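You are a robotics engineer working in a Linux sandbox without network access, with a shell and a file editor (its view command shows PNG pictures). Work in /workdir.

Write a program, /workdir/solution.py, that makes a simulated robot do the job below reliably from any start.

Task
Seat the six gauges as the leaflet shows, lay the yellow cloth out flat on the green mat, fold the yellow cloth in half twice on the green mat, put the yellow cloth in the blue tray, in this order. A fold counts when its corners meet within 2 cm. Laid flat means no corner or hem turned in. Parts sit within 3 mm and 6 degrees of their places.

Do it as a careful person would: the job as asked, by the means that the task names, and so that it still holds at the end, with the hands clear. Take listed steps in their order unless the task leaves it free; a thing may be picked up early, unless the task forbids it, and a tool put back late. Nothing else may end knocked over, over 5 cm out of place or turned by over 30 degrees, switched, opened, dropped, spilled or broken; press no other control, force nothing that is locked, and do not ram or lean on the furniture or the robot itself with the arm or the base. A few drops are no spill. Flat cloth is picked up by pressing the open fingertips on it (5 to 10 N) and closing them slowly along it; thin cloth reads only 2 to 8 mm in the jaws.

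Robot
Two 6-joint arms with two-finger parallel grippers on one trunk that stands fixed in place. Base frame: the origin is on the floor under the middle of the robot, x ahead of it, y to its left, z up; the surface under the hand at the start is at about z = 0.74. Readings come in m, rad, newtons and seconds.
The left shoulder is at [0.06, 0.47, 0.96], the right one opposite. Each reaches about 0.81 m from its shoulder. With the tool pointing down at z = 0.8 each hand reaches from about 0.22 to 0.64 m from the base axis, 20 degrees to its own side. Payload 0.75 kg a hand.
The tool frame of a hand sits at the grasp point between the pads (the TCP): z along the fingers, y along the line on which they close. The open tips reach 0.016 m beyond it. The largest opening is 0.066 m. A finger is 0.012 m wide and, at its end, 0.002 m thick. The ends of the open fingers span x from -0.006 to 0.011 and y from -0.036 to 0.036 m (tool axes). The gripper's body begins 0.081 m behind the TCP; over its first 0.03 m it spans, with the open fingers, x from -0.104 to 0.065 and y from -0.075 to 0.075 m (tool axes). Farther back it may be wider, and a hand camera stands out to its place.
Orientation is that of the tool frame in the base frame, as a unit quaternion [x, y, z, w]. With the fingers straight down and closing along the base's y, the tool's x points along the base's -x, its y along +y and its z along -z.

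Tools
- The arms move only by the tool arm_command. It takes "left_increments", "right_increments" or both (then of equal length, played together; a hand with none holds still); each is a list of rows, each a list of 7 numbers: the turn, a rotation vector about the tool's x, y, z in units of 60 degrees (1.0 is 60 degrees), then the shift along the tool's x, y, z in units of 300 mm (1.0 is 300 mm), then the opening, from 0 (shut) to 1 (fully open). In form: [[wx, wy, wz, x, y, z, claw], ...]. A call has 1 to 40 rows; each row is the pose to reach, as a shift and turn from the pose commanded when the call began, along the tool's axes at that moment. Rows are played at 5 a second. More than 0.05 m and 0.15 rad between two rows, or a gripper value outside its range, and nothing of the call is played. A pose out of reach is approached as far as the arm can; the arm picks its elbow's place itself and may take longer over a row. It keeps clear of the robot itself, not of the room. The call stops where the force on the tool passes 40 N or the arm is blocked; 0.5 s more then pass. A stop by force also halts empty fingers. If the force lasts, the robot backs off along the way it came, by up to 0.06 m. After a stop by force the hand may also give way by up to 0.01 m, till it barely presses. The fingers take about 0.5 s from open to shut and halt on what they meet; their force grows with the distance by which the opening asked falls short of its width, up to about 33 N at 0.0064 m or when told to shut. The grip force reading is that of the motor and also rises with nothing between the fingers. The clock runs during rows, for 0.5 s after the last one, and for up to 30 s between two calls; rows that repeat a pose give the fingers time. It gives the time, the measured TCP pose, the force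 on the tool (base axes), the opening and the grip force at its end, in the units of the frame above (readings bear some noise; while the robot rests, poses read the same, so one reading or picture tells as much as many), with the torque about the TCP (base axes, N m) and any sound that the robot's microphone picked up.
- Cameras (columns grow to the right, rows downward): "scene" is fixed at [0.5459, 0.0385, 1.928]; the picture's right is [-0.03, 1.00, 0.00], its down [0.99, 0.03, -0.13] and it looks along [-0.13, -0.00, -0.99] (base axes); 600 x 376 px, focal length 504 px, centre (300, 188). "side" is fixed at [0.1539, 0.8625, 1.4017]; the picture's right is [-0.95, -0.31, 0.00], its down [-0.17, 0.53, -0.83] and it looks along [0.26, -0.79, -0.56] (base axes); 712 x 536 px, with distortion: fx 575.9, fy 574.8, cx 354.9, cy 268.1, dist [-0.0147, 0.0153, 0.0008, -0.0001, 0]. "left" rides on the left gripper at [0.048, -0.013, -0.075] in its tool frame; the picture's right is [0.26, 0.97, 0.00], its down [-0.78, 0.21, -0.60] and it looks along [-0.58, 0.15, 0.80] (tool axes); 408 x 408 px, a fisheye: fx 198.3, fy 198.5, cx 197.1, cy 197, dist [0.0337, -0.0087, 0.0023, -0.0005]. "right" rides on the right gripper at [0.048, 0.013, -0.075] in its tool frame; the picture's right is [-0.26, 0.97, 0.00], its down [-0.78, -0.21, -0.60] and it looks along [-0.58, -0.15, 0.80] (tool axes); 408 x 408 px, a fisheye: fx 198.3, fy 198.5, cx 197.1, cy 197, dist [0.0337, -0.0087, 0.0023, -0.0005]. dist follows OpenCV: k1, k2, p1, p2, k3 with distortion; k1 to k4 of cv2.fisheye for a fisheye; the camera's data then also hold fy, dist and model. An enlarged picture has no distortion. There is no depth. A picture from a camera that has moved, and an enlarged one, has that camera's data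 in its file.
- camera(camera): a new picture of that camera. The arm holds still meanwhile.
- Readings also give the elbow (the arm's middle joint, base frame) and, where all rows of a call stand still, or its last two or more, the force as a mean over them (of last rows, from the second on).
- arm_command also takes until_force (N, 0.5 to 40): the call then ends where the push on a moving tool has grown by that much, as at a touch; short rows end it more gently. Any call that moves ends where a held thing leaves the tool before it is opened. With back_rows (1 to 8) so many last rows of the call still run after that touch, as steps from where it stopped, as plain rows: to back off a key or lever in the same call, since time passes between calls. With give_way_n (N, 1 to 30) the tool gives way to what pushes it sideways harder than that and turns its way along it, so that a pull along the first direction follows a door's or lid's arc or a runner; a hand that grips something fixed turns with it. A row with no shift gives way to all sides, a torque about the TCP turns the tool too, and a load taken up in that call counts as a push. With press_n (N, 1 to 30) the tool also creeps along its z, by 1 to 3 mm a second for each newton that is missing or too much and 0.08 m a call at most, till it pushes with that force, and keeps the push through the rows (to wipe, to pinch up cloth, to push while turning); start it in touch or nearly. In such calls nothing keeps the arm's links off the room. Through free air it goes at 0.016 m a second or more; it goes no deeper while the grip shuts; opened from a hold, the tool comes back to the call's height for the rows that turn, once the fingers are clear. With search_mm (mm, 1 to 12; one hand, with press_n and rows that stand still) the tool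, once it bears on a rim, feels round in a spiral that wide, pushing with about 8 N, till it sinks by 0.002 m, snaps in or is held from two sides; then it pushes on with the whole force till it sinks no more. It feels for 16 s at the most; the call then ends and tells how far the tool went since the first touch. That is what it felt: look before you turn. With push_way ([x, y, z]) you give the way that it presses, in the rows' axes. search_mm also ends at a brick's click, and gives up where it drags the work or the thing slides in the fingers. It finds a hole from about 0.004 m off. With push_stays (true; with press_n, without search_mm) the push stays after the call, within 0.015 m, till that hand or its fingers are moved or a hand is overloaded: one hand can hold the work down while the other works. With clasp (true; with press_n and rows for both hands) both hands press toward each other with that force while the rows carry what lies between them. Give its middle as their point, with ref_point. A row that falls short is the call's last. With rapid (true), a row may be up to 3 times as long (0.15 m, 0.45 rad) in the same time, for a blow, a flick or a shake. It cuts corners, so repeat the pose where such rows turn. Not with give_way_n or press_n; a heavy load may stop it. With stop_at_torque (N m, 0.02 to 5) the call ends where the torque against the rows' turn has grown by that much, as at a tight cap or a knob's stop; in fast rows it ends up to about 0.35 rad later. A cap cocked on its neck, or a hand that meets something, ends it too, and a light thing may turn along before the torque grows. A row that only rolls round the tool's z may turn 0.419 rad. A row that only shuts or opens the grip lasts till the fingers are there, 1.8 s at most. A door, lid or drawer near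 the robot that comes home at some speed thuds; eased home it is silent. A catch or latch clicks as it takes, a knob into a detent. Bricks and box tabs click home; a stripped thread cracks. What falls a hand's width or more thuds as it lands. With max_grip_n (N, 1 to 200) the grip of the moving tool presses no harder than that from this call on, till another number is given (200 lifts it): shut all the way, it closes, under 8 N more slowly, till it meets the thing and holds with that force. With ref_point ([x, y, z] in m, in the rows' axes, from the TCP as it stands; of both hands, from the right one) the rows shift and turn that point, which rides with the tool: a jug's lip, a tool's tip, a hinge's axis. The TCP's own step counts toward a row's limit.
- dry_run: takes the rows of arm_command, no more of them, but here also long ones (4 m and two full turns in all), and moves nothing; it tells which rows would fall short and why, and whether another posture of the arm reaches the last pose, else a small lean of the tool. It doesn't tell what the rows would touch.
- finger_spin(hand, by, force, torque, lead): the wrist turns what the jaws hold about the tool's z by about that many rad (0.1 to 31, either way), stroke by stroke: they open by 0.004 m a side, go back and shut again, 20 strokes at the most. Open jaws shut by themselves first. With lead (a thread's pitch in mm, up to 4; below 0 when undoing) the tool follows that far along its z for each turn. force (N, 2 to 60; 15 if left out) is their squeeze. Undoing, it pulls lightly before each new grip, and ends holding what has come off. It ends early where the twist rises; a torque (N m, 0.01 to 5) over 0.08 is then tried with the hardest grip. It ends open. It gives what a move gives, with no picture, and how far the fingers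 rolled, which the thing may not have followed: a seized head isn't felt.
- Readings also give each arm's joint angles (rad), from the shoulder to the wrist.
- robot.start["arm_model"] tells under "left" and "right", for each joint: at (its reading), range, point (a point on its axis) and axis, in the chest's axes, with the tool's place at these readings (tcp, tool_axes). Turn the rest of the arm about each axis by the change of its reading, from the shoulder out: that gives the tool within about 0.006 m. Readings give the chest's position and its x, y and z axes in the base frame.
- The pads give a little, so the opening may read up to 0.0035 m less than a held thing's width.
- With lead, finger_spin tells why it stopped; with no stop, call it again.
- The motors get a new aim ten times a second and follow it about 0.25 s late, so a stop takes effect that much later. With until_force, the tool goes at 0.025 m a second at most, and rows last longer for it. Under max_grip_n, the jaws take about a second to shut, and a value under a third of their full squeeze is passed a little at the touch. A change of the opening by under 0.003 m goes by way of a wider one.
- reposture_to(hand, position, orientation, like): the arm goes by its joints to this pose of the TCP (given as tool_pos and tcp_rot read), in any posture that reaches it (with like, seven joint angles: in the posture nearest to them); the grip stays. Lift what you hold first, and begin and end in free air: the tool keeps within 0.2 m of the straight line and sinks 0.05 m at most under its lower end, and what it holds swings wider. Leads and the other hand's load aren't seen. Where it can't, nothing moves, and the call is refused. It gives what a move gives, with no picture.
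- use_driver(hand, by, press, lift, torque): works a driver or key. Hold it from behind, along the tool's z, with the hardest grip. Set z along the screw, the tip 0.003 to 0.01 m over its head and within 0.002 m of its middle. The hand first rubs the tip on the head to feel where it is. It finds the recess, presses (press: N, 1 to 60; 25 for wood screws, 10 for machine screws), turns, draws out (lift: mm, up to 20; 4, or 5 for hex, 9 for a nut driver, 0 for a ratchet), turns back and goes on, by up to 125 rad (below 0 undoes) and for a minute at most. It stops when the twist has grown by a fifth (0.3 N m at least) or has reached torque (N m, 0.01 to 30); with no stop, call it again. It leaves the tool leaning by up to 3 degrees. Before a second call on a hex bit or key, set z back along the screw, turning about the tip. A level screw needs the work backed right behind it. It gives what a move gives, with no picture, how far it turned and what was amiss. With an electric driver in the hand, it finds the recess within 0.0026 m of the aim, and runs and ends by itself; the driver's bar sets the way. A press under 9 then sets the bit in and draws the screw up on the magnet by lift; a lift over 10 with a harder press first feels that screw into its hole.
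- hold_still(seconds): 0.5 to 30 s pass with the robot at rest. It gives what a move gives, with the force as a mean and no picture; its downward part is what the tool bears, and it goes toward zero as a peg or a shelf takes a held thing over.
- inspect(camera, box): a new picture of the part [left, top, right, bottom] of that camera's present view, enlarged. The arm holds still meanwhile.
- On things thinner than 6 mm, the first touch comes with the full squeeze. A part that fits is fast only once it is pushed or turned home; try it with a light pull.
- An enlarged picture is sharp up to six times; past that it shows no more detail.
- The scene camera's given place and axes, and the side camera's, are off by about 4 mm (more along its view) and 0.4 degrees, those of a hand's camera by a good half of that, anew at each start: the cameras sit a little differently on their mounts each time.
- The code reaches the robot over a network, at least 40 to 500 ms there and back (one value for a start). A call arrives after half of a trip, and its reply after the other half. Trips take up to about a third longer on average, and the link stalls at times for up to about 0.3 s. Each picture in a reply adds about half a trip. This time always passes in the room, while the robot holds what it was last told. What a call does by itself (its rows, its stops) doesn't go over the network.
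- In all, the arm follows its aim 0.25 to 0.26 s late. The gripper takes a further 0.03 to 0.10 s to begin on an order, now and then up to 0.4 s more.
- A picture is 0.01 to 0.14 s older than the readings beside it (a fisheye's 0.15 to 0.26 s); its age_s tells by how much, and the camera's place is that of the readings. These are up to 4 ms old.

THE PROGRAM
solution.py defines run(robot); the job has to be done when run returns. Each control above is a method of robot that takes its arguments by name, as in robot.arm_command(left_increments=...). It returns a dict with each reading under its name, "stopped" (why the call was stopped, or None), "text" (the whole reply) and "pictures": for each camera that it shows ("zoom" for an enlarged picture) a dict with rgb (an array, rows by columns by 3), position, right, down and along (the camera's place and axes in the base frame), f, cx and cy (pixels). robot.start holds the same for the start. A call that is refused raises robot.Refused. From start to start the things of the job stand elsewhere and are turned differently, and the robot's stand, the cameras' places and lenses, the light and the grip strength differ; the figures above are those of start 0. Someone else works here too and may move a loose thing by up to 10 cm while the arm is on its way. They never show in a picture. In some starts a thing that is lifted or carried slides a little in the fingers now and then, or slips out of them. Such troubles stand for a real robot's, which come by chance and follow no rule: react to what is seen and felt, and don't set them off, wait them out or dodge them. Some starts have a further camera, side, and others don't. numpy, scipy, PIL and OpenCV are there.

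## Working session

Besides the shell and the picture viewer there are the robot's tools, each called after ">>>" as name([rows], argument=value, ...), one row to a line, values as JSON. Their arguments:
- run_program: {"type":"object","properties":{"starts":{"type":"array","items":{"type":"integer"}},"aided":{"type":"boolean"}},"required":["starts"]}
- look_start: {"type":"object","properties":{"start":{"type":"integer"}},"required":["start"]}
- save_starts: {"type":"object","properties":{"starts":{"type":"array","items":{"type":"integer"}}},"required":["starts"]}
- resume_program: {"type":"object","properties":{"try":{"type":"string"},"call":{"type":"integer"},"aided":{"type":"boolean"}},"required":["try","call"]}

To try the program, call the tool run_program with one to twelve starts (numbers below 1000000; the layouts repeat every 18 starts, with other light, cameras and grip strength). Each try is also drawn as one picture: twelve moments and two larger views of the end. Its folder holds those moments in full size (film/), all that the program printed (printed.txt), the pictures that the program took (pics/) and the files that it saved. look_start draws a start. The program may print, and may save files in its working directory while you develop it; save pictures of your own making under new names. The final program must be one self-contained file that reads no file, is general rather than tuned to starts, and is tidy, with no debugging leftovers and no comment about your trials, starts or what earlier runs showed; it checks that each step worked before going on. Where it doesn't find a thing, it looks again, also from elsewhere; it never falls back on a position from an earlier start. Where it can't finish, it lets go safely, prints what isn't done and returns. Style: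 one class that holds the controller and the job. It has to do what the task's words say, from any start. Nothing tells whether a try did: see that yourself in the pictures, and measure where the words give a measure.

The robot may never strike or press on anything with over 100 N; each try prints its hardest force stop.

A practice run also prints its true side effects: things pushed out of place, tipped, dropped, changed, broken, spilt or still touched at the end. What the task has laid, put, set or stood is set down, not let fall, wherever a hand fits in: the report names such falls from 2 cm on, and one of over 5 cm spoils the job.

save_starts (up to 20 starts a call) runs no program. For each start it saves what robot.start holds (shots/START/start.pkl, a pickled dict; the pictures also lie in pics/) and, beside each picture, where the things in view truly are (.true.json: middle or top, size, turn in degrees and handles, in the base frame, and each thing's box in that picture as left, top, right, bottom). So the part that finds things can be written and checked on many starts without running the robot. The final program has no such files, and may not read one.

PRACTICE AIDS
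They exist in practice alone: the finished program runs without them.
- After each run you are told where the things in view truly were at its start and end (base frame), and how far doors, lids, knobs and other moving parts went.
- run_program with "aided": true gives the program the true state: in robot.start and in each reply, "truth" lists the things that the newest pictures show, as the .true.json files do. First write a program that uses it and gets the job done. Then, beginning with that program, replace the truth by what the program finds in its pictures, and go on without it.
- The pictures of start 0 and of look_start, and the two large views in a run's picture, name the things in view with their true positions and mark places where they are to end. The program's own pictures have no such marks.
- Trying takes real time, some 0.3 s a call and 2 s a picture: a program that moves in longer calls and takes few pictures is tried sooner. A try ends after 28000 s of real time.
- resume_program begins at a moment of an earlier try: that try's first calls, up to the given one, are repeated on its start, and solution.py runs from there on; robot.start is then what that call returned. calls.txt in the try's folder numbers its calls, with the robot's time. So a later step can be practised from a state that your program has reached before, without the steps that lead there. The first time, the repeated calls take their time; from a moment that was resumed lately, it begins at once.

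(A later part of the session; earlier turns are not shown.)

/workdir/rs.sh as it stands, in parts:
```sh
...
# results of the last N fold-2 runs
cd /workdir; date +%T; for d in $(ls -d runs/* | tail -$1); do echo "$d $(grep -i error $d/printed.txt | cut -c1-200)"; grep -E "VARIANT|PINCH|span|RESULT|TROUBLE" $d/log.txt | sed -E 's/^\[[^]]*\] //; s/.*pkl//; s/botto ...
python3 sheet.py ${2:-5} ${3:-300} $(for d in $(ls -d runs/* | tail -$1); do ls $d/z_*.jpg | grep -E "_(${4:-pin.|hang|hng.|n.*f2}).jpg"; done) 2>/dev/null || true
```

```bash
cd /workdir; for s in 97 98 99 100 101 102 103 104 105 106 107; do echo "== $s $(python3 -c "print(($s)%18)") areas: $(grep ' CLOTH ' runs/162_start$s/log.txt | sed -E 's/.*f([0-9]) area ([0-9.]{1,4}).*/\2/; s/^0//' | tr '\n' ' ')"; grep -E "FOLD1|NEAT|QK|TROUBLE|PINCH [0-9]|TRUEGAP [0-9] True True" runs/162_start$s/log.txt | awk '/FOLD1/{f=1} f' | sed -E 's/\[c([0-9]+) t[0-9]+ w[0-9]+\]/\1/; s/TROUBLE (.{0,34}).*/TR \1/; s/([0-9]\.[0-9]{2})[0-9]*/\1/g' | awk '/FOLD1/{printf "\n"} {printf "%s; ",$0}' | cut -c1-520; echo; done
```

```text
== 97 7 areas: .18 .25 .24 .38 .63 .76 .79 .95 .95 .48 .48 .48 .24 .26 .38 .79 .96 .96 .48 .49 .26 .22 .53 .73 .81 .97 .97 .49 .48 .48 .45 .60 

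321 FOLD1; 374 PINCH 2.0 8.7; 387 QK g24 xy19 (1 3 4) (-3 -7 23) (-10 1 25) (-5 -14 19); 387 NEAT? 1.11 21.11 14.04 0.21; 
495 FOLD1; 538 PINCH 3.5 2.0; 551 QK g32 xy32 (-14 -20 1) (4 -27 4) (-20 -5 8) (-13 -9 15); 551 NEAT? 1.14 19.78 18.25 0.19; 
668 FOLD1; 722 PINCH 1.7 0.6; 724 TR the right hand does not hold the c; 

== 98 8 areas: .18 .18 .41 .62 .65 .80 .93 .82 .93 .97 .88 .94 .95 .84 .94 .96 .86 .94 .96 .84 .94 .96 .48 .48 .26 .24 .57 .67 .92 .93 .82 .90 .78 

619 FOLD1; 664 PINCH 2.4 2.0; 677 QK g50 xy50 (16 -33 1) (-7 -8 4) (-19 2 5) (0 -2 12); 677 NEAT? 1.55 20.28 24.8 0.25; 

== 99 9 areas: .18 .30 .33 .65 .97 .49 .48 .45 .60 .95 .49 .49 .49 .25 .24 .24 .22 

219 FOLD1; 263 PINCH 2.0 0.0; 265 TR the right hand does not hold the c; 
314 FOLD1; 368 PINCH 6.6 2.3; 381 QK g19 xy16 (-14 2 7) (-14 7 1) (-7 2 7) (-2 -2 11); 381 NEAT? 0.89 16.95 6.85 0.25; 390 QK g8 xy5 (-3 1 3) (-3 3 1) (-4 2 6) (-2 -1 7); 390 NEAT? 0.57 9.74 4.87 0.16; 399 QK g8 xy7 (-5 1 2) (-6 3 1) (-3 3 4) (-1 -1 5); 420 TRUEGAP 3 True True 17 16; 

== 100 10 areas: .19 .34 .60 .65 .58 .61 .68 .95 .96 .88 .94 .96 .78 .93 .95 .48 .49 .42 .62 .91 .95 .83 .96 .97 .82 .96 .97 .49 .49 .42 .61 .96 .97 .83 .83 .97 .98 .49 .49 .45 

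492 FOLD1; 536 PINCH 2.4 0.4; 538 TR the right hand does not hold the c; 
708 FOLD1; 751 PINCH 2.4 0.8; 753 TR the right hand does not hold the c; 
892 FOLD1; 934 PINCH 2.0 0.0; 936 TR the right hand does not hold the c; 

== 101 11 areas: .15 .31 .38 .5 .57 .94 .95 .49 .49 .46 .44 .52 .51 .48 .29 .33 .34 .26 .28 .49 .46 .75 .79 .95 .97 .48 .48 .26 .17 .26 .33 .33 

254 FOLD1; 298 PINCH 0.0 1.6; 300 TR the left hand does not hold the cl; 483 TR stopped in row 2 (left hand): the ; 
615 FOLD1; 659 PINCH 2.5 2.2; 758 TR stopped in row 9 (left hand): the ; 

== 102 12 areas: .17 .16 .51 .69 .81 .96 .97 .48 .48 .26 .64 .52 .69 .80 .32 .77 .97 .98 .49 .48 .25 .25 .24 

316 FOLD1; 359 PINCH 2.4 2.7; 372 QK g19 xy18 (-6 12 2) (-6 8 1) (-7 -3 5) (-3 -5 9); 372 NEAT? 1.06 7.09 16.64 0.31; 482 TR stopped in row 7 (left hand): the ; 
552 FOLD1; 595 PINCH 2.0 2.0; 608 QK g18 xy16 (-8 -7 4) (-17 -3 13) (-2 -9 18) (-4 -10 22); 608 NEAT? 0.70 7.75 11.27 0.16; 617 QK g16 xy13 (-10 -6 1) (-12 0 6) (-1 -7 11) (-1 -7 15); 638 TRUEGAP 2 True True 29 26; 

== 103 13 areas: .15 .34 .43 .75 .92 .95 .48 .48 .49 .49 .25 .20 .38 .35 .54 .67 .79 .89 .76 .95 .98 .49 .49 .24 .24 .21 

314 FOLD1; 377 PINCH 2.2 2.6; 390 QK g27 xy25 (19 0 1) (6 19 1) (8 5 6) (-2 -5 10); 390 NEAT? 1.49 28.42 15.02 0.36; 
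618 FOLD1; 662 PINCH 1.9 1.9; 675 QK g22 xy21 (-14 6 3) (-12 3 6) (-10 -14 6) (-6 -3 8); 675 NEAT? 1.04 6.00 16.75 0.22; 684 QK g22 xy22 (-15 6 3) (-12 1 6) (-11 -15 6) (-6 -4 7); 704 TRUEGAP 2 True True 16 16; 

== 104 14 areas: .17 .23 .76 .30 .57 .83 .68 .74 .79 .97 .98 .49 .49 .46 .48 .75 .96 .97 .88 .88 .87 .98 .99 .49 .48 .47 .47 .24 .24 .23 

353 FOLD1; 397 PINCH 0.0 2.2; 399 TR the left hand does not hold the cl; 
580 FOLD1; 644 PINCH 1.3 2.2; 657 QK g23 xy17 (-12 8 1) (-10 6 5) (-6 -4 11) (-6 -7 17); 657 NEAT? 0.72 5.64 11.65 0.18; 666 QK g21 xy17 (-12 9 1) (-7 4 6) (-5 -6 11) (-5 -7 14); 688 TRUEGAP 2 True True 28 25; 

== 105 15 areas: .14 .27 .54 .63 .83 .94 .95 .48 .48 .48 .25 .25 .23 

301 FOLD1; 353 PINCH 1.6 8.2; 366 QK g27 xy25 (2 -2 1) (5 2 3) (-16 -10 15) (-7 -4 18); 366 NEAT? 0.31 4.59 4.07 0.09; 375 QK g17 xy15 (-3 -6 1) (0 -1 3) (-15 -5 11) (-7 -4 12); 396 TRUEGAP 2 True True 32 29; 

== 106 16 areas: .17 .19 .50 .83 .95 .47 .47 .43 .61 .95 .97 .49 .49 .26 .21 .22 .28 .45 .77 .93 .97 .48 .47 .47 .24 .24 .25 .27 .61 .76 .77 .80 

254 FOLD1; 299 PINCH 2.2 0.0; 301 TR the right hand does not hold the c; 
375 FOLD1; 419 PINCH 2.2 2.0; 432 QK g44 xy38 (18 0 1) (23 0 11) (-7 0 18) (-12 -11 31); 432 NEAT? 1.91 36.4 7.90 0.44; 449 TR stopped in row 3 (left hand): the ; 
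602 FOLD1; 656 PINCH 1.3 6.5; 669 QK g24 xy13 (-8 -4 1) (-11 -7 3) (-9 -4 11) (-11 -18 21); 669 NEAT? 0.51 6.28 8.23 0; 678 QK g21 xy11 (-11 -4 1) (-10 -7 2) (-7 -3 7) (-9 -15 19); 775 TR stopped in row 4 (left hand): the ; 

== 107 17 areas: .16 .19 .48 .58 .68 .77 .95 .95 .47 .48 .24 .24 .23 

273 FOLD1; 316 PINCH 2.2 1.6; 329 QK g12 xy10 (-9 -2 1) (-6 2 4) (-2 0 8) (0 -6 8); 329 NEAT? 0.63 4.04 10.12 0.00; 338 QK g16 xy14 (-15 -9 1) (-11 -5 2) (-4 -4 4) (-1 -6 8); 359 TRUEGAP 2 True True 12 11; 
```

```bash
cd /workdir; grep -n "def trace_corners" -A8 src/dbg.py | cut -c1-220; for d in runs/162_start{99,102,103,104,105,107} runs/157_start{86,87,90,91,92,93}; do echo "== $d"; grep -E "STRADDLE|LEANS|clamped|dragged" $d/log.txt | tail -4 | sed -E 's/\[c([0-9]+) t[0-9]+ w[0-9]+\]/\1/' | cut -c1-150; done; for f in runs/1[0-3]*/solution.py; do echo "$(echo $f | cut -c6-8) $(grep -A1 'def put_away' $f | tail -1 | cut -c1-140)"; done | awk '{k=$0; sub(/^[0-9]+ /,"",k); if(k!=p) print; p=k}'
```

```text
76:    def trace_corners(self, name):
77-        if self.pics:
78-            self.take("scene"); t = self.truth("yellow cloth")
79-            if t: self.log("K", name, t["lies_open"], *[str(np.round((np.array(k) - at(self.mat, MAT_Z)) * 1e3).astype(int).tolist()) for k in t["own_corners"]])
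80-
81-    def trace_quarter(self, cross, axes):
82-        t = self.truth("yellow cloth")
83-        if t and hasattr(self, "k0"):
84-            k, k0 = np.array(t["own_corners"]), self.k0; top = (k0[:, 1] - k0[:, 1].mean()) * SIDE[self.far_hand()] < 0
== runs/162_start99
399 STRADDLE 0 0 22
399 LEANS 57.25 -102.3 [0, 0, 0, 0, 0, 5]
410 K clamped 0.23 [41, -79, 1] [40, -79, 3] [40, -82, 3] [36, -82, 2]
412 K dragged 0.23 [39, -88, 1] [53, -93, 9] [54, -96, 6] [43, -95, 1]
== runs/162_start102
617 STRADDLE 0 0 20
617 LEANS 11.94 -56.94 [0, 0, 0, 0, 15, 21]
628 K clamped 0.24 [-20, -16, 10] [-22, -17, 14] [-29, 1, 1] [-28, -1, 6]
630 K dragged 0.23 [15, -79, 8] [14, -81, 13] [3, -58, 1] [6, -66, 5]
== runs/162_start103
684 STRADDLE 0 0 19
684 LEANS 55.64 -100.6 [0, 0, 0, 0, 10, 18]
694 K clamped 0.23 [6, -7, 7] [-5, 0, 6] [-2, -22, 3] [-3, -18, 5]
696 K dragged 0.22 [30, -88, 6] [19, -89, 6] [30, -101, 3] [29, -102, 5]
== runs/162_start104
666 STRADDLE 0 0 12
666 LEANS 12.89 -57.04 [0, 0, 0, 0, 14, 20]
678 K clamped 0.25 [-8, -7, 4] [-11, -15, 9] [-11, -18, 15] [-14, -3, 1]
680 K dragged 0.25 [22, -63, 4] [19, -70, 9] [21, -76, 13] [14, -57, 1]
== runs/162_start105
375 STRADDLE 0 0 20
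375 LEANS 63.31 -108.3 [0, 0, 0, 0, 0, 5]
386 K clamped 0.23 [44, -96, 3] [26, -98, 10] [31, -98, 11] [43, -89, 1]
388 K dragged 0.23 [66, -105, 3] [51, -117, 10] [52, -122, 10] [57, -98, 1]
== runs/162_start107
338 STRADDLE 0 0 22
338 LEANS 58.86 -103.9 [0, 0, 0, 0, 25, 32]
349 K clamped 0.23 [4, -75, 1] [8, -71, 5] [-8, -73, 1] [-6, -78, 3]
351 K dragged 0.23 [34, -84, 2] [34, -79, 5] [22, -91, 1] [28, -93, 3]
== runs/157_start86
474 STRADDLE 0 0 21
474 LEANS 14.87 -59.87 [0, 0, 0, 0, 14, 20]
485 K clamped 0.23 [-19, -12, 2] [-21, -11, 1] [-18, -15, 6] [-17, -4, 3]
487 K dragged 0.23 [16, -78, 1] [12, -75, 1] [17, -81, 4] [18, -70, 3]
== runs/157_start87
374 STRADDLE 0 0 20
374 LEANS 55.16 -100.2 [0, 0, 0, 0, 1, 7]
385 K clamped 0.23 [31, -74, 9] [22, -80, 1] [31, -75, 1] [31, -73, 8]
387 K dragged 0.23 [43, -85, 9] [38, -96, 1] [44, -87, 1] [42, -85, 7]
== runs/157_start90
430 STRADDLE 0 0 23
430 LEANS 56.16 -101.2 [0, 0, 0, 0, 0, 4]
441 K clamped 0.23 [29, -75, 1] [30, -77, 3] [39, -65, 6] [37, -60, 8]
443 K dragged 0.23 [41, -95, 1] [44, -101, 1] [46, -86, 6] [43, -82, 8]
== runs/157_start91
638 STRADDLE 0 0 19
638 LEANS 8.95 -53.95 [0, 0, 0, 0, 12, 18]
649 K clamped 0.23 [-11, -6, 1] [-9, -8, 1] [-11, -9, 7] [-16, -18, 1]
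651 K dragged 0.23 [18, -80, 1] [20, -82, 1] [18, -83, 7] [11, -90, 1]
== runs/157_start92
342 STRADDLE 0 0 21
342 LEANS 57.23 -102.2 [0, 0, 0, 0, 0, 5]
354 K clamped 0.22 [33, 35, 1] [33, 41, 7] [25, 35, 1] [23, 25, 1]
356 K dragged 0.23 [33, -85, 1] [30, -85, 4] [26, -89, 1] [31, -98, 1]
== runs/157_start93
293 STRADDLE 0 0 21
293 LEANS 53.56 -98.56 [0, 0, 0, 0, 10, 17]
304 K clamped 0.22 [1, -19, 7] [-1, -18, 5] [-1, -17, 3] [5, 1, 7]
306 K dragged 0.23 [34, -96, 7] [31, -96, 5] [31, -94, 3] [25, -77, 7]
100         """Takes the folded cloth by its four corners, and draws it down into the tray."""
114         """Takes the folded cloth by its closed corner, with a finger at each side of it, and draws it down into the tray."""
126         """Takes the folded cloth by all four corners at once, which keeps them together, and draws it down into the tray."""
127         """Takes all layers at the corner that faces the tray, and draws the folded cloth over the rim without letting it hang."""
130         """Takes the folded cloth by all four corners at once, which keeps them together, and draws it over the tray's rim.
133         """Takes all layers at a closed corner, and slides the folded cloth over the rim into the tray.
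```

```bash
cd /workdir; for s in 98 100; do grep -E "FLAT\?|PAT " runs/162_start$s/log.txt | sed -E 's/\[c([0-9]+) t[0-9]+ w[0-9]+\]/\1/' | awk '$2=="PAT" || $3>0.9' | cut -c1-90 | head -16; done; grep -E "QUARTER|TRUEGAP" runs/162_start106/log.txt | tail -8 | cut -c1-120
```

```text
308 PAT []
308 FLAT? 0.9394 [280. 297.4 299.8 282.5] [2.9 3.1 3.2 5.8]
356 PAT [0. 3.]
373 FLAT? 0.9713 [297.3 289. 295.8 301.2] [15.4 5.5 2. 4.7]
420 PAT [0.]
430 FLAT? 0.9509 [297. 277.9 293.9 304.4] [24.7 1.3 1.4 6.6]
476 PAT [0. 3.]
493 FLAT? 0.9609 [295.9 284.5 297.2 301.9] [22.7 5.1 2.6 3. ]
540 PAT [0. 3.]
557 FLAT? 0.9616 [296.2 283.6 297.6 301.9] [24. 2.2 1.9 2.5]
602 PAT [0. 3.]
619 FLAT? 0.9665 [297.8 285.3 296.2 300.5] [13.8 6.9 0.8 2.3]
768 PAT [0. 3.]
785 FLAT? 0.9317 [294.9 278.8 287.3 300.6] [17.8 2.5 5.9 5.9]
832 FLAT? 0.9036 [285.8 265.4 295.1 301.3] [ 4.6 1.5 17. 9.7]
370 PAT [0. 2.]
387 FLAT? 0.9602 [297.3 294.4 289.5 298.5] [20.6 3.3 7.6 3.4]
426 PAT [0. 3.]
443 FLAT? 0.964 [295.2 291.5 295. 296.5] [16.1 1. 2.2 5.9]
482 PAT [3.]
492 FLAT? 0.9584 [291.7 297.8 300.4 283.2] [ 2.8 4.6 3.4 11.6]
589 PAT [1. 3.]
606 FLAT? 0.9511 [298.6 294.2 298.7 283.2] [ 3.8 3.3 2.8 30.9]
651 PAT [0.]
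661 FLAT? 0.9741 [298.1 290.9 298. 299. ] [17.2 2.1 5.9 4.5]
698 PAT [3.]
708 FLAT? 0.9745 [293.4 299.7 299.8 291.9] [ 6.2 3.7 4.8 10.6]
804 PAT [1. 3.]
821 FLAT? 0.9783 [298.5 295.9 298.7 294.8] [ 8.5 11.6 3. 10.8]
875 PAT [1. 3.]
892 FLAT? 0.9873 [298.7 296. 299.9 297.8] [ 7.3 11.4 0.4 12.3]
[c432 t714 w1115] QUARTER? 0.2672 [157.6 154.6 147.1 162.3] [7.9 7.4 5.2 3.5]
[c432 t714 w1115] TRUEGAP 0 True False 45 38
[c669 t1128 w1739] QUARTER? 0.2471 [149. 147.7 148.7 150.6] [2.5 3.5 4.6 8.2]
[c669 t1128 w1739] TRUEGAP 0 True False 24 14
[c678 t1143 w1752] QUARTER? 0.2486 [149. 147.3 148.6 152.2] [2. 2.5 4.4 7.5]
[c678 t1143 w1752] TRUEGAP 1 True False 21 12
[c699 t1179 w1811] QUARTER? 0.2596 [172.1 141.8 148.6 165. ] [ 9.2 10.5 2.1 31.7]
[c699 t1179 w1811] TRUEGAP 2 False True 70 69
```

```bash
cd /workdir; ls; wc -l src/*; cat src/p6_fold.py
```

```text
__pycache__
bs.sh
build.py
cl.py
col.py
cs.sh
cv.py
cy.sh
dev.py
exp
fit.py
fit2.py
fit3.py
fitc.py
gl.sh
go.sh
gs.py
kin.py
last.sh
lg.sh
lib.py
loc.py
loc2.py
mv.sh
pick.py
pics
ps.sh
rs.sh
runs
sheet.py
shots
sl.sh
solution.py
src
src_bak_1300
src_bak_1400
start0
tmp
va.sh
z_0001_x.jpg
zs.py
    87 src/dbg.py
     9 src/init.txt
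   103 src/p0_head.py
   245 src/p1_arm.py
   333 src/p2_see.py
    59 src/p3_room.py
   570 src/p4_gauges.py
   555 src/p5_cloth.py
   268 src/p6_fold.py
   128 src/p7_job.py
  2357 total
#BEGIN CONSTANTS
HEM_STEP = 0.007
HEM_DEPTH = 0.004
CREASE_DEPTH = 0.001
CREASE_OPENING = 0.04
HALF_LINE_BIAS = 0.005
DOUBLE_GRIP = 10
SPRING_BACK = 0.004
STRIPE_STEP = 0.0745
STRIPE_BIAS = 0.0025
QUARTER_PLACES = {"left": (0.014, -0.005, -12), "right": (0.041, -0.11, 35)}
STRADDLE_WIDTH = 0.046
LONG_REACH = 0.576
FIRST_DRAPE = ((0.17, 0.15, 10), (0.15, 0.118, 15), (0.08, 0.088, 20), (0.035, 0.045, 25), (0, 0.013, 30))
SECOND_DRAPE = ((0.185, 0.15, 20), (0.163, 0.118, 20), (0.09, 0.088, 15), (0.04, 0.045, 15), (0, 0.015, 15))
TRAY_CURVE = ((-0.2, 0.018), (-0.165, 0.043), (0.05, 0.042), (0.09, 0.008))
#END CONSTANTS
    # ---------------------------------------------------------------- folding the cloth and putting it away

    def stripe_near(self, view, point, across, reach=0.018, span=0.025):
        """How far from a point, in the direction across, one of the cloth's red stripes runs, or None."""
        slides, runs = np.arange(-0.04, 0.0401, MAP_STEP), np.arange(-span, span, MAP_STEP)
        points = point[:2] + slides[:, None, None] * across + runs[:, None] * [-across[1], across[0]]
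        cells = np.moveaxis((points - view["origin"]) / MAP_STEP, -1, 0)
        inside = ndimage.map_coordinates(cv2.erode(view["mask"].astype(np.uint8), disc(3)), cells, order=0) > 0
        red = ndimage.map_coordinates(self.tints(view["image"])[0], cells, order=1)
        sums, counts = (red * inside).sum(1), inside.sum(1) + 1e-6
        fine, coarse = (ndimage.gaussian_filter1d(sums, sigma) / ndimage.gaussian_filter1d(counts, sigma) for sigma in (1.5, 7))
        peaks = (fine - coarse) * (np.abs(slides) < reach) * (counts > 8)
        self.log("stripe", slides[peaks.argmax()], peaks.max())  #dbg
        return slides[peaks.argmax()] if peaks.max() > 0.012 else None

    @staticmethod
    def edge_near(view, point, outward):
        """Where the cloth's outline truly runs at about this point of one of its sides."""
        outs, runs = np.arange(-0.03, 0.0301, MAP_STEP), np.arange(-0.022, 0.0221, MAP_STEP)
        points = point[:2] + outs[:, None, None] * outward + runs[:, None] * [-outward[1], outward[0]]
        inside = ndimage.map_coordinates(view["mask"].astype(np.uint8), np.moveaxis((points - view["origin"]) / MAP_STEP, -1, 0), order=0) > 0
        ends = [outs[column].max() for column in inside.T if column.any()]
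        return point[:2] + outward * (np.median(ends) if ends else 0)

    def find_stripe_bias(self, cloth):
        """Notes how far ahead and to the left of the flat cloth's middle its stripes cross."""
        corners = self.corners_of(cloth, 0)
        middle, ahead = corners.mean(0), unit(corners[2:].sum(0) - corners[:2].sum(0))
        axes = np.array([ahead, [-ahead[1], ahead[0]]])
        slides = [[self.stripe_near(cloth, middle + part * STRIPE_STEP * across, across, 0.015, 0.12) or 0 for part in (-1, 1)] for across in axes]
        self.stripe_bias = np.clip(1.5 * np.mean(slides, 1), -STRIPE_BIAS, STRIPE_BIAS)
        self.log("BIAS", np.array(slides) * 1e3, self.stripe_bias * 1e3)  #dbg

    def middle_of_side(self, cloth, first, last):
        """Where the middle stripe meets the side between two corners in anticlockwise order, and the side's outward direction."""
        along = unit(last - first)
        outward = np.array([along[1], -along[0]])
        point = self.edge_near(cloth, (first + last) / 2, outward)
        return point + along * (self.stripe_near(cloth, point - 0.025 * outward, along) or 0), outward

    def hover_on_stripe(self, poses, bias):
        """Brings both hands over the cloth's half line, each set on it by the stripe that its own camera shows, less a bias."""
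        for hand, picture in self.hover_over(poses).items():
            place, axes = poses[hand]["to"], poses[hand]["axes"]
            point, across = at(place + axes @ [TIP_CORNER, 0, TIP_LENGTH], MAT_Z + 0.003), unit(axes[:2, 1])
            view = self.glance(hand, picture, point)
            shift = across * (self.stripe_near(view, point, across, 0.012) or 0) - bias
            self.log("recentre", hand, shift * 1e3)  #dbg
            poses[hand]["to"] = place + at(shift, 0)

    def plan_drape(self, poses, crease, curve, facing=0, righting=0, stretch=0.0):
        """Routes that lift the cloth by two pinches, so that it hangs double, turn it to a facing, and draw it in until
        its crease is at a place. Hands that lean to one side are righted by so many degrees on the way."""
        hold = self.hold_of(poses)

        def step(middle, height, turned, most_tilt):
            def plan(choice):
                gap, tilt, splay = choice
                axes = {hand: turn([0, -np.radians(tilt), 0]) @ turn([-np.radians(splay * SIDE[hand] + righting * turned), 0, 0])
                        @ turn(-UP * np.radians(hold.yaw)) @ poses[hand]["axes"] for hand in HANDS}
                path = [(middle, MAT_Z + height, hold.yaw + turned * (facing - hold.yaw))]
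                return self.abreast(hold._replace(span=0.99 * hold.span + stretch, axes=axes), path, gap)

            return self.first_feasible(plan, itertools.product((0.044, 0.036, 0.028), np.arange(most_tilt, -1, -5), range(0, 19, 2)))

        start = crease + curve[0][0] * way(facing)
        steps = [step(hold.middle + part * (start - hold.middle), 0.155, turned, curve[0][2] * turned)
                 for part, turned in ((0.1, 0.08), (0.4, 0.35), (0.75, 0.7))]
        steps += [step(crease + back * way(facing), height, 1, tilt) for back, height, tilt in curve]
        return {hand: [step[hand][0] for step in steps] for hand in HANDS}

    def far_hand(self):
        """The hand on whose side the strip is laid, so that it can reach across it."""
        return HANDS[int(self.mat[1] < 0)]

    def crease_place(self, y, play):
        """Where a crease is laid: near the mat's near edge, and as near to y as this much play on the mat allows."""
        return np.array([max(self.mat[0] - 0.172, 0.33), np.clip(y, self.mat[1] - play, self.mat[1] + play)])

    def drape(self, routes):
        self.check_hold(*HANDS)
        self.trace_corners("pinched")  #dbg
        self.move(pace=0.02, rest=4, **{hand: route[:4] for hand, route in routes.items()})
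        self.check_hold(*HANDS)
        self.trace_corners("hanging")  #dbg
        self.move(pace=0.02, **{hand: route[4:] for hand, route in routes.items()})
        self.let_go(*HANDS)

    def fold_once(self, cloth):
        """Folds the flat cloth along its half line, into a strip whose crease faces the robot."""
        corners, poses = self.corners_of(cloth, 0), {}
        across = unit(corners[0] + corners[3] - corners[1] - corners[2])
        for hand, side in zip(HANDS, ([3, 0], [1, 2])):
            point, outward = self.middle_of_side(cloth, *corners[side])
            poses[hand] = self.plan_pinch(hand, point - 0.014 * outward, heading(across) - 90, heading(-outward))[1]
        if not all(poses.values()):
            raise Trouble("the cloth's half line is out of reach")
        routes = self.plan_drape(poses, self.crease_place(0.08 * SIDE[self.far_hand()], 0.038), FIRST_DRAPE)
        self.find_stripe_bias(cloth)
        self.hover_on_stripe(poses, self.stripe_bias[0] * way(heading(across) - 90))
        self.touch_down(poses)
        self.gather(HANDS, LIGHT_GRIP)
        self.drape(routes)

    def layer_offsets(self, cloth):
        """How far the strip's upper layer falls short of the lower one at its left and right end, and how far
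        to the left it lies. The stripes on the upper layer tell."""
        corners = self.corners_of(cloth, 0)
        along = unit(corners[0] - corners[1])
        outward, parts, shorts = np.array([along[1], -along[0]]), np.array([0.125, 0.375, 0.625, 0.875]), []
        for part in parts:
            crease, hem = (self.edge_near(cloth, left + part * (right - left), sign * outward)
                           for left, right, sign in ((*corners[:2], -1), (*corners[:1:-1], 1)))
            slide = self.stripe_near(cloth, hem - (STRIPE_STEP - self.stripe_bias[0] + 0.015) * outward, -outward, 0.025)
            if slide is None:
                raise Trouble("the folded cloth does not show its stripes")
            overhang = max(0, 2 * (hem - crease) @ outward - CLOTH_SIDE - 0.002) if slide < -0.011 else 0
            shorts.append(slide + 0.015 - overhang)
        middle = corners[2:].mean(0) + 0.04 * unit(corners[:2].sum(0) - corners[2:].sum(0)) + self.stripe_bias[1] * along
        aside = self.stripe_near(cloth, middle, along, 0.025, 0.02) or 0
        self.log("OFFSETS", np.array(shorts) * 1e3, np.polyval(np.polyfit(parts, shorts, 1), [0, 1]) * 1e3, 2.6 * aside * 1e3)  #dbg
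        return np.polyval(np.polyfit(parts, shorts, 1), [0, 1]), 2.6 * aside

    def slide_layer(self, cloth, shorts, aside):
        """Drags the strip's upper layer with pressing fingertips until it lies square on the lower one, a small step short."""
        corners, poses, shifts = self.corners_of(cloth, 0), {}, {}
        yaw = heading(corners[0] - corners[1]) - 90
        for hand, part in zip(HANDS, (0.2, 0.8)):
            excess = np.interp(part, [0, 1], shorts) - HEM_STEP
            excess += SPRING_BACK * np.sign(excess)
            point = corners[0] + part * (corners[1] - corners[0]) + (0.1 if excess > 0 else 0.06) * way(yaw)
            poses[hand] = self.plan_pinch(hand, point, yaw + 90, yaw)[1]
            shifts[hand] = excess * way(yaw) - aside * way(yaw + 90)
        if not all(poses.values()):
            raise Trouble("the folded cloth is out of reach")
        self.hover_over(poses)
        self.touch_down(poses, 4)
        self.press(4, **{hand: [{"by": at(shift, 0)}, {"rows": 2}] for hand, shift in shifts.items()})
        self.lift_off(*HANDS)

    def plan_edge_pinch(self, hand, point, yaw, least_pitch, opening):
        """A pinch that closes square to a heading and leans along it, with the fingertips' lower corners at a point."""
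        for pitch, aside in itertools.product(range(least_pitch, 48, 2), (0, 3)):
            axes = tool_axes(yaw - aside * SIDE[hand], pitch)
            place = at(point, MAT_Z) - axes @ [TIP_CORNER, 0, TIP_LENGTH]
            if self.stretch(hand, place, axes)[0] < LONG_REACH:
                return {"to": place, "axes": axes, "claw": opening / MAX_OPENING}
        raise Trouble("the middle of the folded cloth is out of reach")

    def plan_second_fold(self, cloth):
        """Pinches at the middles of the strip's long sides, and routes to fold it by them. The far fingertips stand on
        the step between the two hems, so that they take both layers."""
        corners, far = self.corners_of(cloth, 0), self.far_hand()
        (crease, inward), (hem, outward) = self.middle_of_side(cloth, *corners[:2]), self.middle_of_side(cloth, *corners[2:])
        yaw = heading(outward - inward)
        poses = {hand: self.plan_edge_pinch(hand, hem - HEM_DEPTH * outward, yaw, 14, PINCH_OPENING) if hand == far else
                 self.plan_edge_pinch(hand, crease - CREASE_DEPTH * inward, yaw, 44, CREASE_OPENING) for hand in HANDS}
        self.log("GAP", self.hand_gap([(pose["to"], pose["axes"]) for pose in poses.values()]), *[round(np.degrees(np.arccos(-pose["axes"][2, 2]))) for pose in poses.values()])  #dbg
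        ahead, y, facing = QUARTER_PLACES[far]
        return poses, self.plan_drape(poses, self.crease_place(y, 0.1) + [ahead, 0], SECOND_DRAPE, facing, 10 * SIDE[far], 0.003), yaw

    def fold_again(self, cloth):
        """Folds the strip across its middle."""
        poses, routes, yaw = self.plan_second_fold(cloth)
        far = self.far_hand()
        self.hover_on_stripe(poses, (self.stripe_bias[1] + HALF_LINE_BIAS * SIDE[far]) * way(yaw + 90))
        self.touch_down(poses)
        for hand in sorted(HANDS, key=lambda hand: hand == far):
            self.jaws([hand], GATHERED, rows=6)
        self.jaws(HANDS, 0, DOUBLE_GRIP)
        self.lift_off(*HANDS)
        self.log("PINCH", *[f"{self.opening(h) * 1e3:.1f}" for h in HANDS]); self.trace_tips("pin", HANDS)  #dbg
        self.drape(routes)

    def quarter_corners(self, cloth):
        """The twice folded cloth's tip, where its four own corners meet, and the corner after it clockwise, nearer the tray;
        each with its outward direction."""
        far = self.far_hand()
        corners = self.corners_of(cloth, QUARTER_PLACES[far][2])
        return [(corners[index], unit(corners[index] - corners[index - 2])) for index in ((3, 2) if far == "left" else (2, 1))]

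    def stripe_line(self, cloth, middle, across):
        """A point on the stripe that runs near a point, square to the direction across, and the stripe's direction."""
        along, runs = np.array([-across[1], across[0]]), np.array([-0.045, -0.02, 0.02, 0.045])
        middle = middle + across * (self.stripe_near(cloth, middle, across, 0.03, 0.04) or 0)
        slope, slide = np.polyfit(runs, [self.stripe_near(cloth, middle + run * along, across, 0.012, 0.013) or 0 for run in runs], 1)
        return middle + slide * across, unit(along + slope * across)

    def half_offset(self, cloth):
        """The point where the stripes on the quarter's top layer cross, their directions toward its open end and toward
        its hems, and how far along these the lower half's corners lie from the upper half's. The outline tells."""
        far = self.far_hand()
        corners = self.corners_of(cloth, QUARTER_PLACES[far][2])
        ahead = unit(corners[2:].sum(0) - corners[:2].sum(0))
        rough = np.array([ahead, SIDE[far] * np.array([-ahead[1], ahead[0]])])
        points, axes = np.array([self.stripe_line(cloth, corners.mean(0), across) for across in rough[::-1]]).swapaxes(0, 1)
        axes *= np.sign((axes * rough).sum(1, keepdims=True))
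        cross = points[0] + axes[0] * np.linalg.solve(axes.T, points[1] - points[0])[0]
        outline = np.linalg.solve(axes.T, (cloth["outline"] - cross).T)
        along, aside = (outline[axis, np.abs(outline[1 - axis] - 0.042) < 0.012] for axis in (0, 1))
        if min(np.ptp(along), np.ptp(aside)) < 0.1:
            raise Trouble("the folded cloth does not show its stripes")
        crease, hem, fold = np.median(along[along < 0]), np.median(aside[aside > 0]), np.median(aside[aside < 0])
        offset = np.array([2 * (crease + 0.0725), 0.75 * (hem + fold - 0.006)])
        self.log("HALF", offset * 1e3); self.trace_quarter(cross, axes)  #dbg
        return cross, axes, offset

    def slide_half(self, cross, axes, offset):
        """Drags the quarter's upper half with pressing fingertips until it covers the lower one."""
        shift = 0.8 * offset @ axes
        hand, pose = self.plan_touch(cross + [0.015, 0.035] @ axes, heading(axes[1]))
        self.hover_over({hand: pose})
        self.touch_down({hand: dict(pose, to=pose["to"] + UP * 0.005)}, 4)
        self.press(4, **{hand: [{"by": at(shift + SPRING_BACK * unit(shift), 0)}, {"rows": 2}]})
        self.lift_off(hand, by=0.05)

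    def plan_straddle(self, cloth, tip, outward):
        """A pinch by the right hand that takes all layers at a corner: a finger stands on the mat at each side of it."""
        for aside, pitch in itertools.product(sorted(range(-24, 25, 4), key=abs), sorted(range(-36, 37, 3), key=abs)):
            frame = np.array([-way(heading(outward) + aside), way(heading(outward) + aside + 90)])
            depths, sides = frame @ (cloth["outline"] - tip).T
            depth = next(depth for depth in depths.min() + np.arange(0.04, 0, -0.001) if np.ptp(sides[depths < depth]) < STRADDLE_WIDTH)
            point = tip + [depth - 0.002, (sides[depths < depth].min() + sides[depths < depth].max()) / 2] @ frame
            pose = self.tips_to(at(point, MAT_Z), tool_axes(heading(outward) + aside, pitch), claw=1.0)
            if self.stretch("right", pose["to"], pose["axes"])[0] < LONG_REACH:
                self.log("STRADDLE", aside, pitch, round((depth - depths.min()) * 1e3))  #dbg
                return pose
        raise Trouble("the folded cloth's corners are out of reach")

    def put_away(self, cloth):
        """Takes all layers at a closed corner, and slides the folded cloth over the rim into the tray.
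        It is kept low and flat, for if it hung, its creases would roll."""
        (corner, outward), (middle, yaw) = self.quarter_corners(cloth)[1], self.tray
        pose = self.plan_straddle(cloth, corner, outward)
        start, entry = corner - 0.02 * outward, middle + TRAY_CURVE[0][0] * way(yaw - 45)
        path = [(start + part * (entry - start), TRAY_CURVE[0][1], part) for part in (0.35, 0.7)]
        path += [(middle + far * way(yaw - 45), height, 1) for far, height in TRAY_CURVE]
        swing = UP * np.radians(wrap(yaw - 45 - heading(outward)))
        route = [self.first_feasible(lambda give: self.within_reach("right", at(point + give * way(yaw + 135), MAT_Z + height + give / 3),
                                                                    turn(swing * turned) @ pose["axes"], LONG_REACH), np.arange(0, 0.031, 0.003))
                 for point, height, turned in path]
        self.log("LEANS", np.degrees(swing[2]), heading(pose["axes"][:, 1]) - 90, [round(np.degrees(np.arccos(-p["axes"][2, 2]))) for p in route])  #dbg
        self.hover_over({"right": pose})
        self.touch_down({"right": pose})
        self.gather(["right"], FIRM_GRIP)
        self.trace_corners("clamped")  #dbg
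        self.move(pace=0.012, right=route[:3])
        self.check_hold("right")
        self.trace_corners("dragged")  #dbg
        self.move(pace=0.012, right=route[3:])
        self.let_go("right")
```

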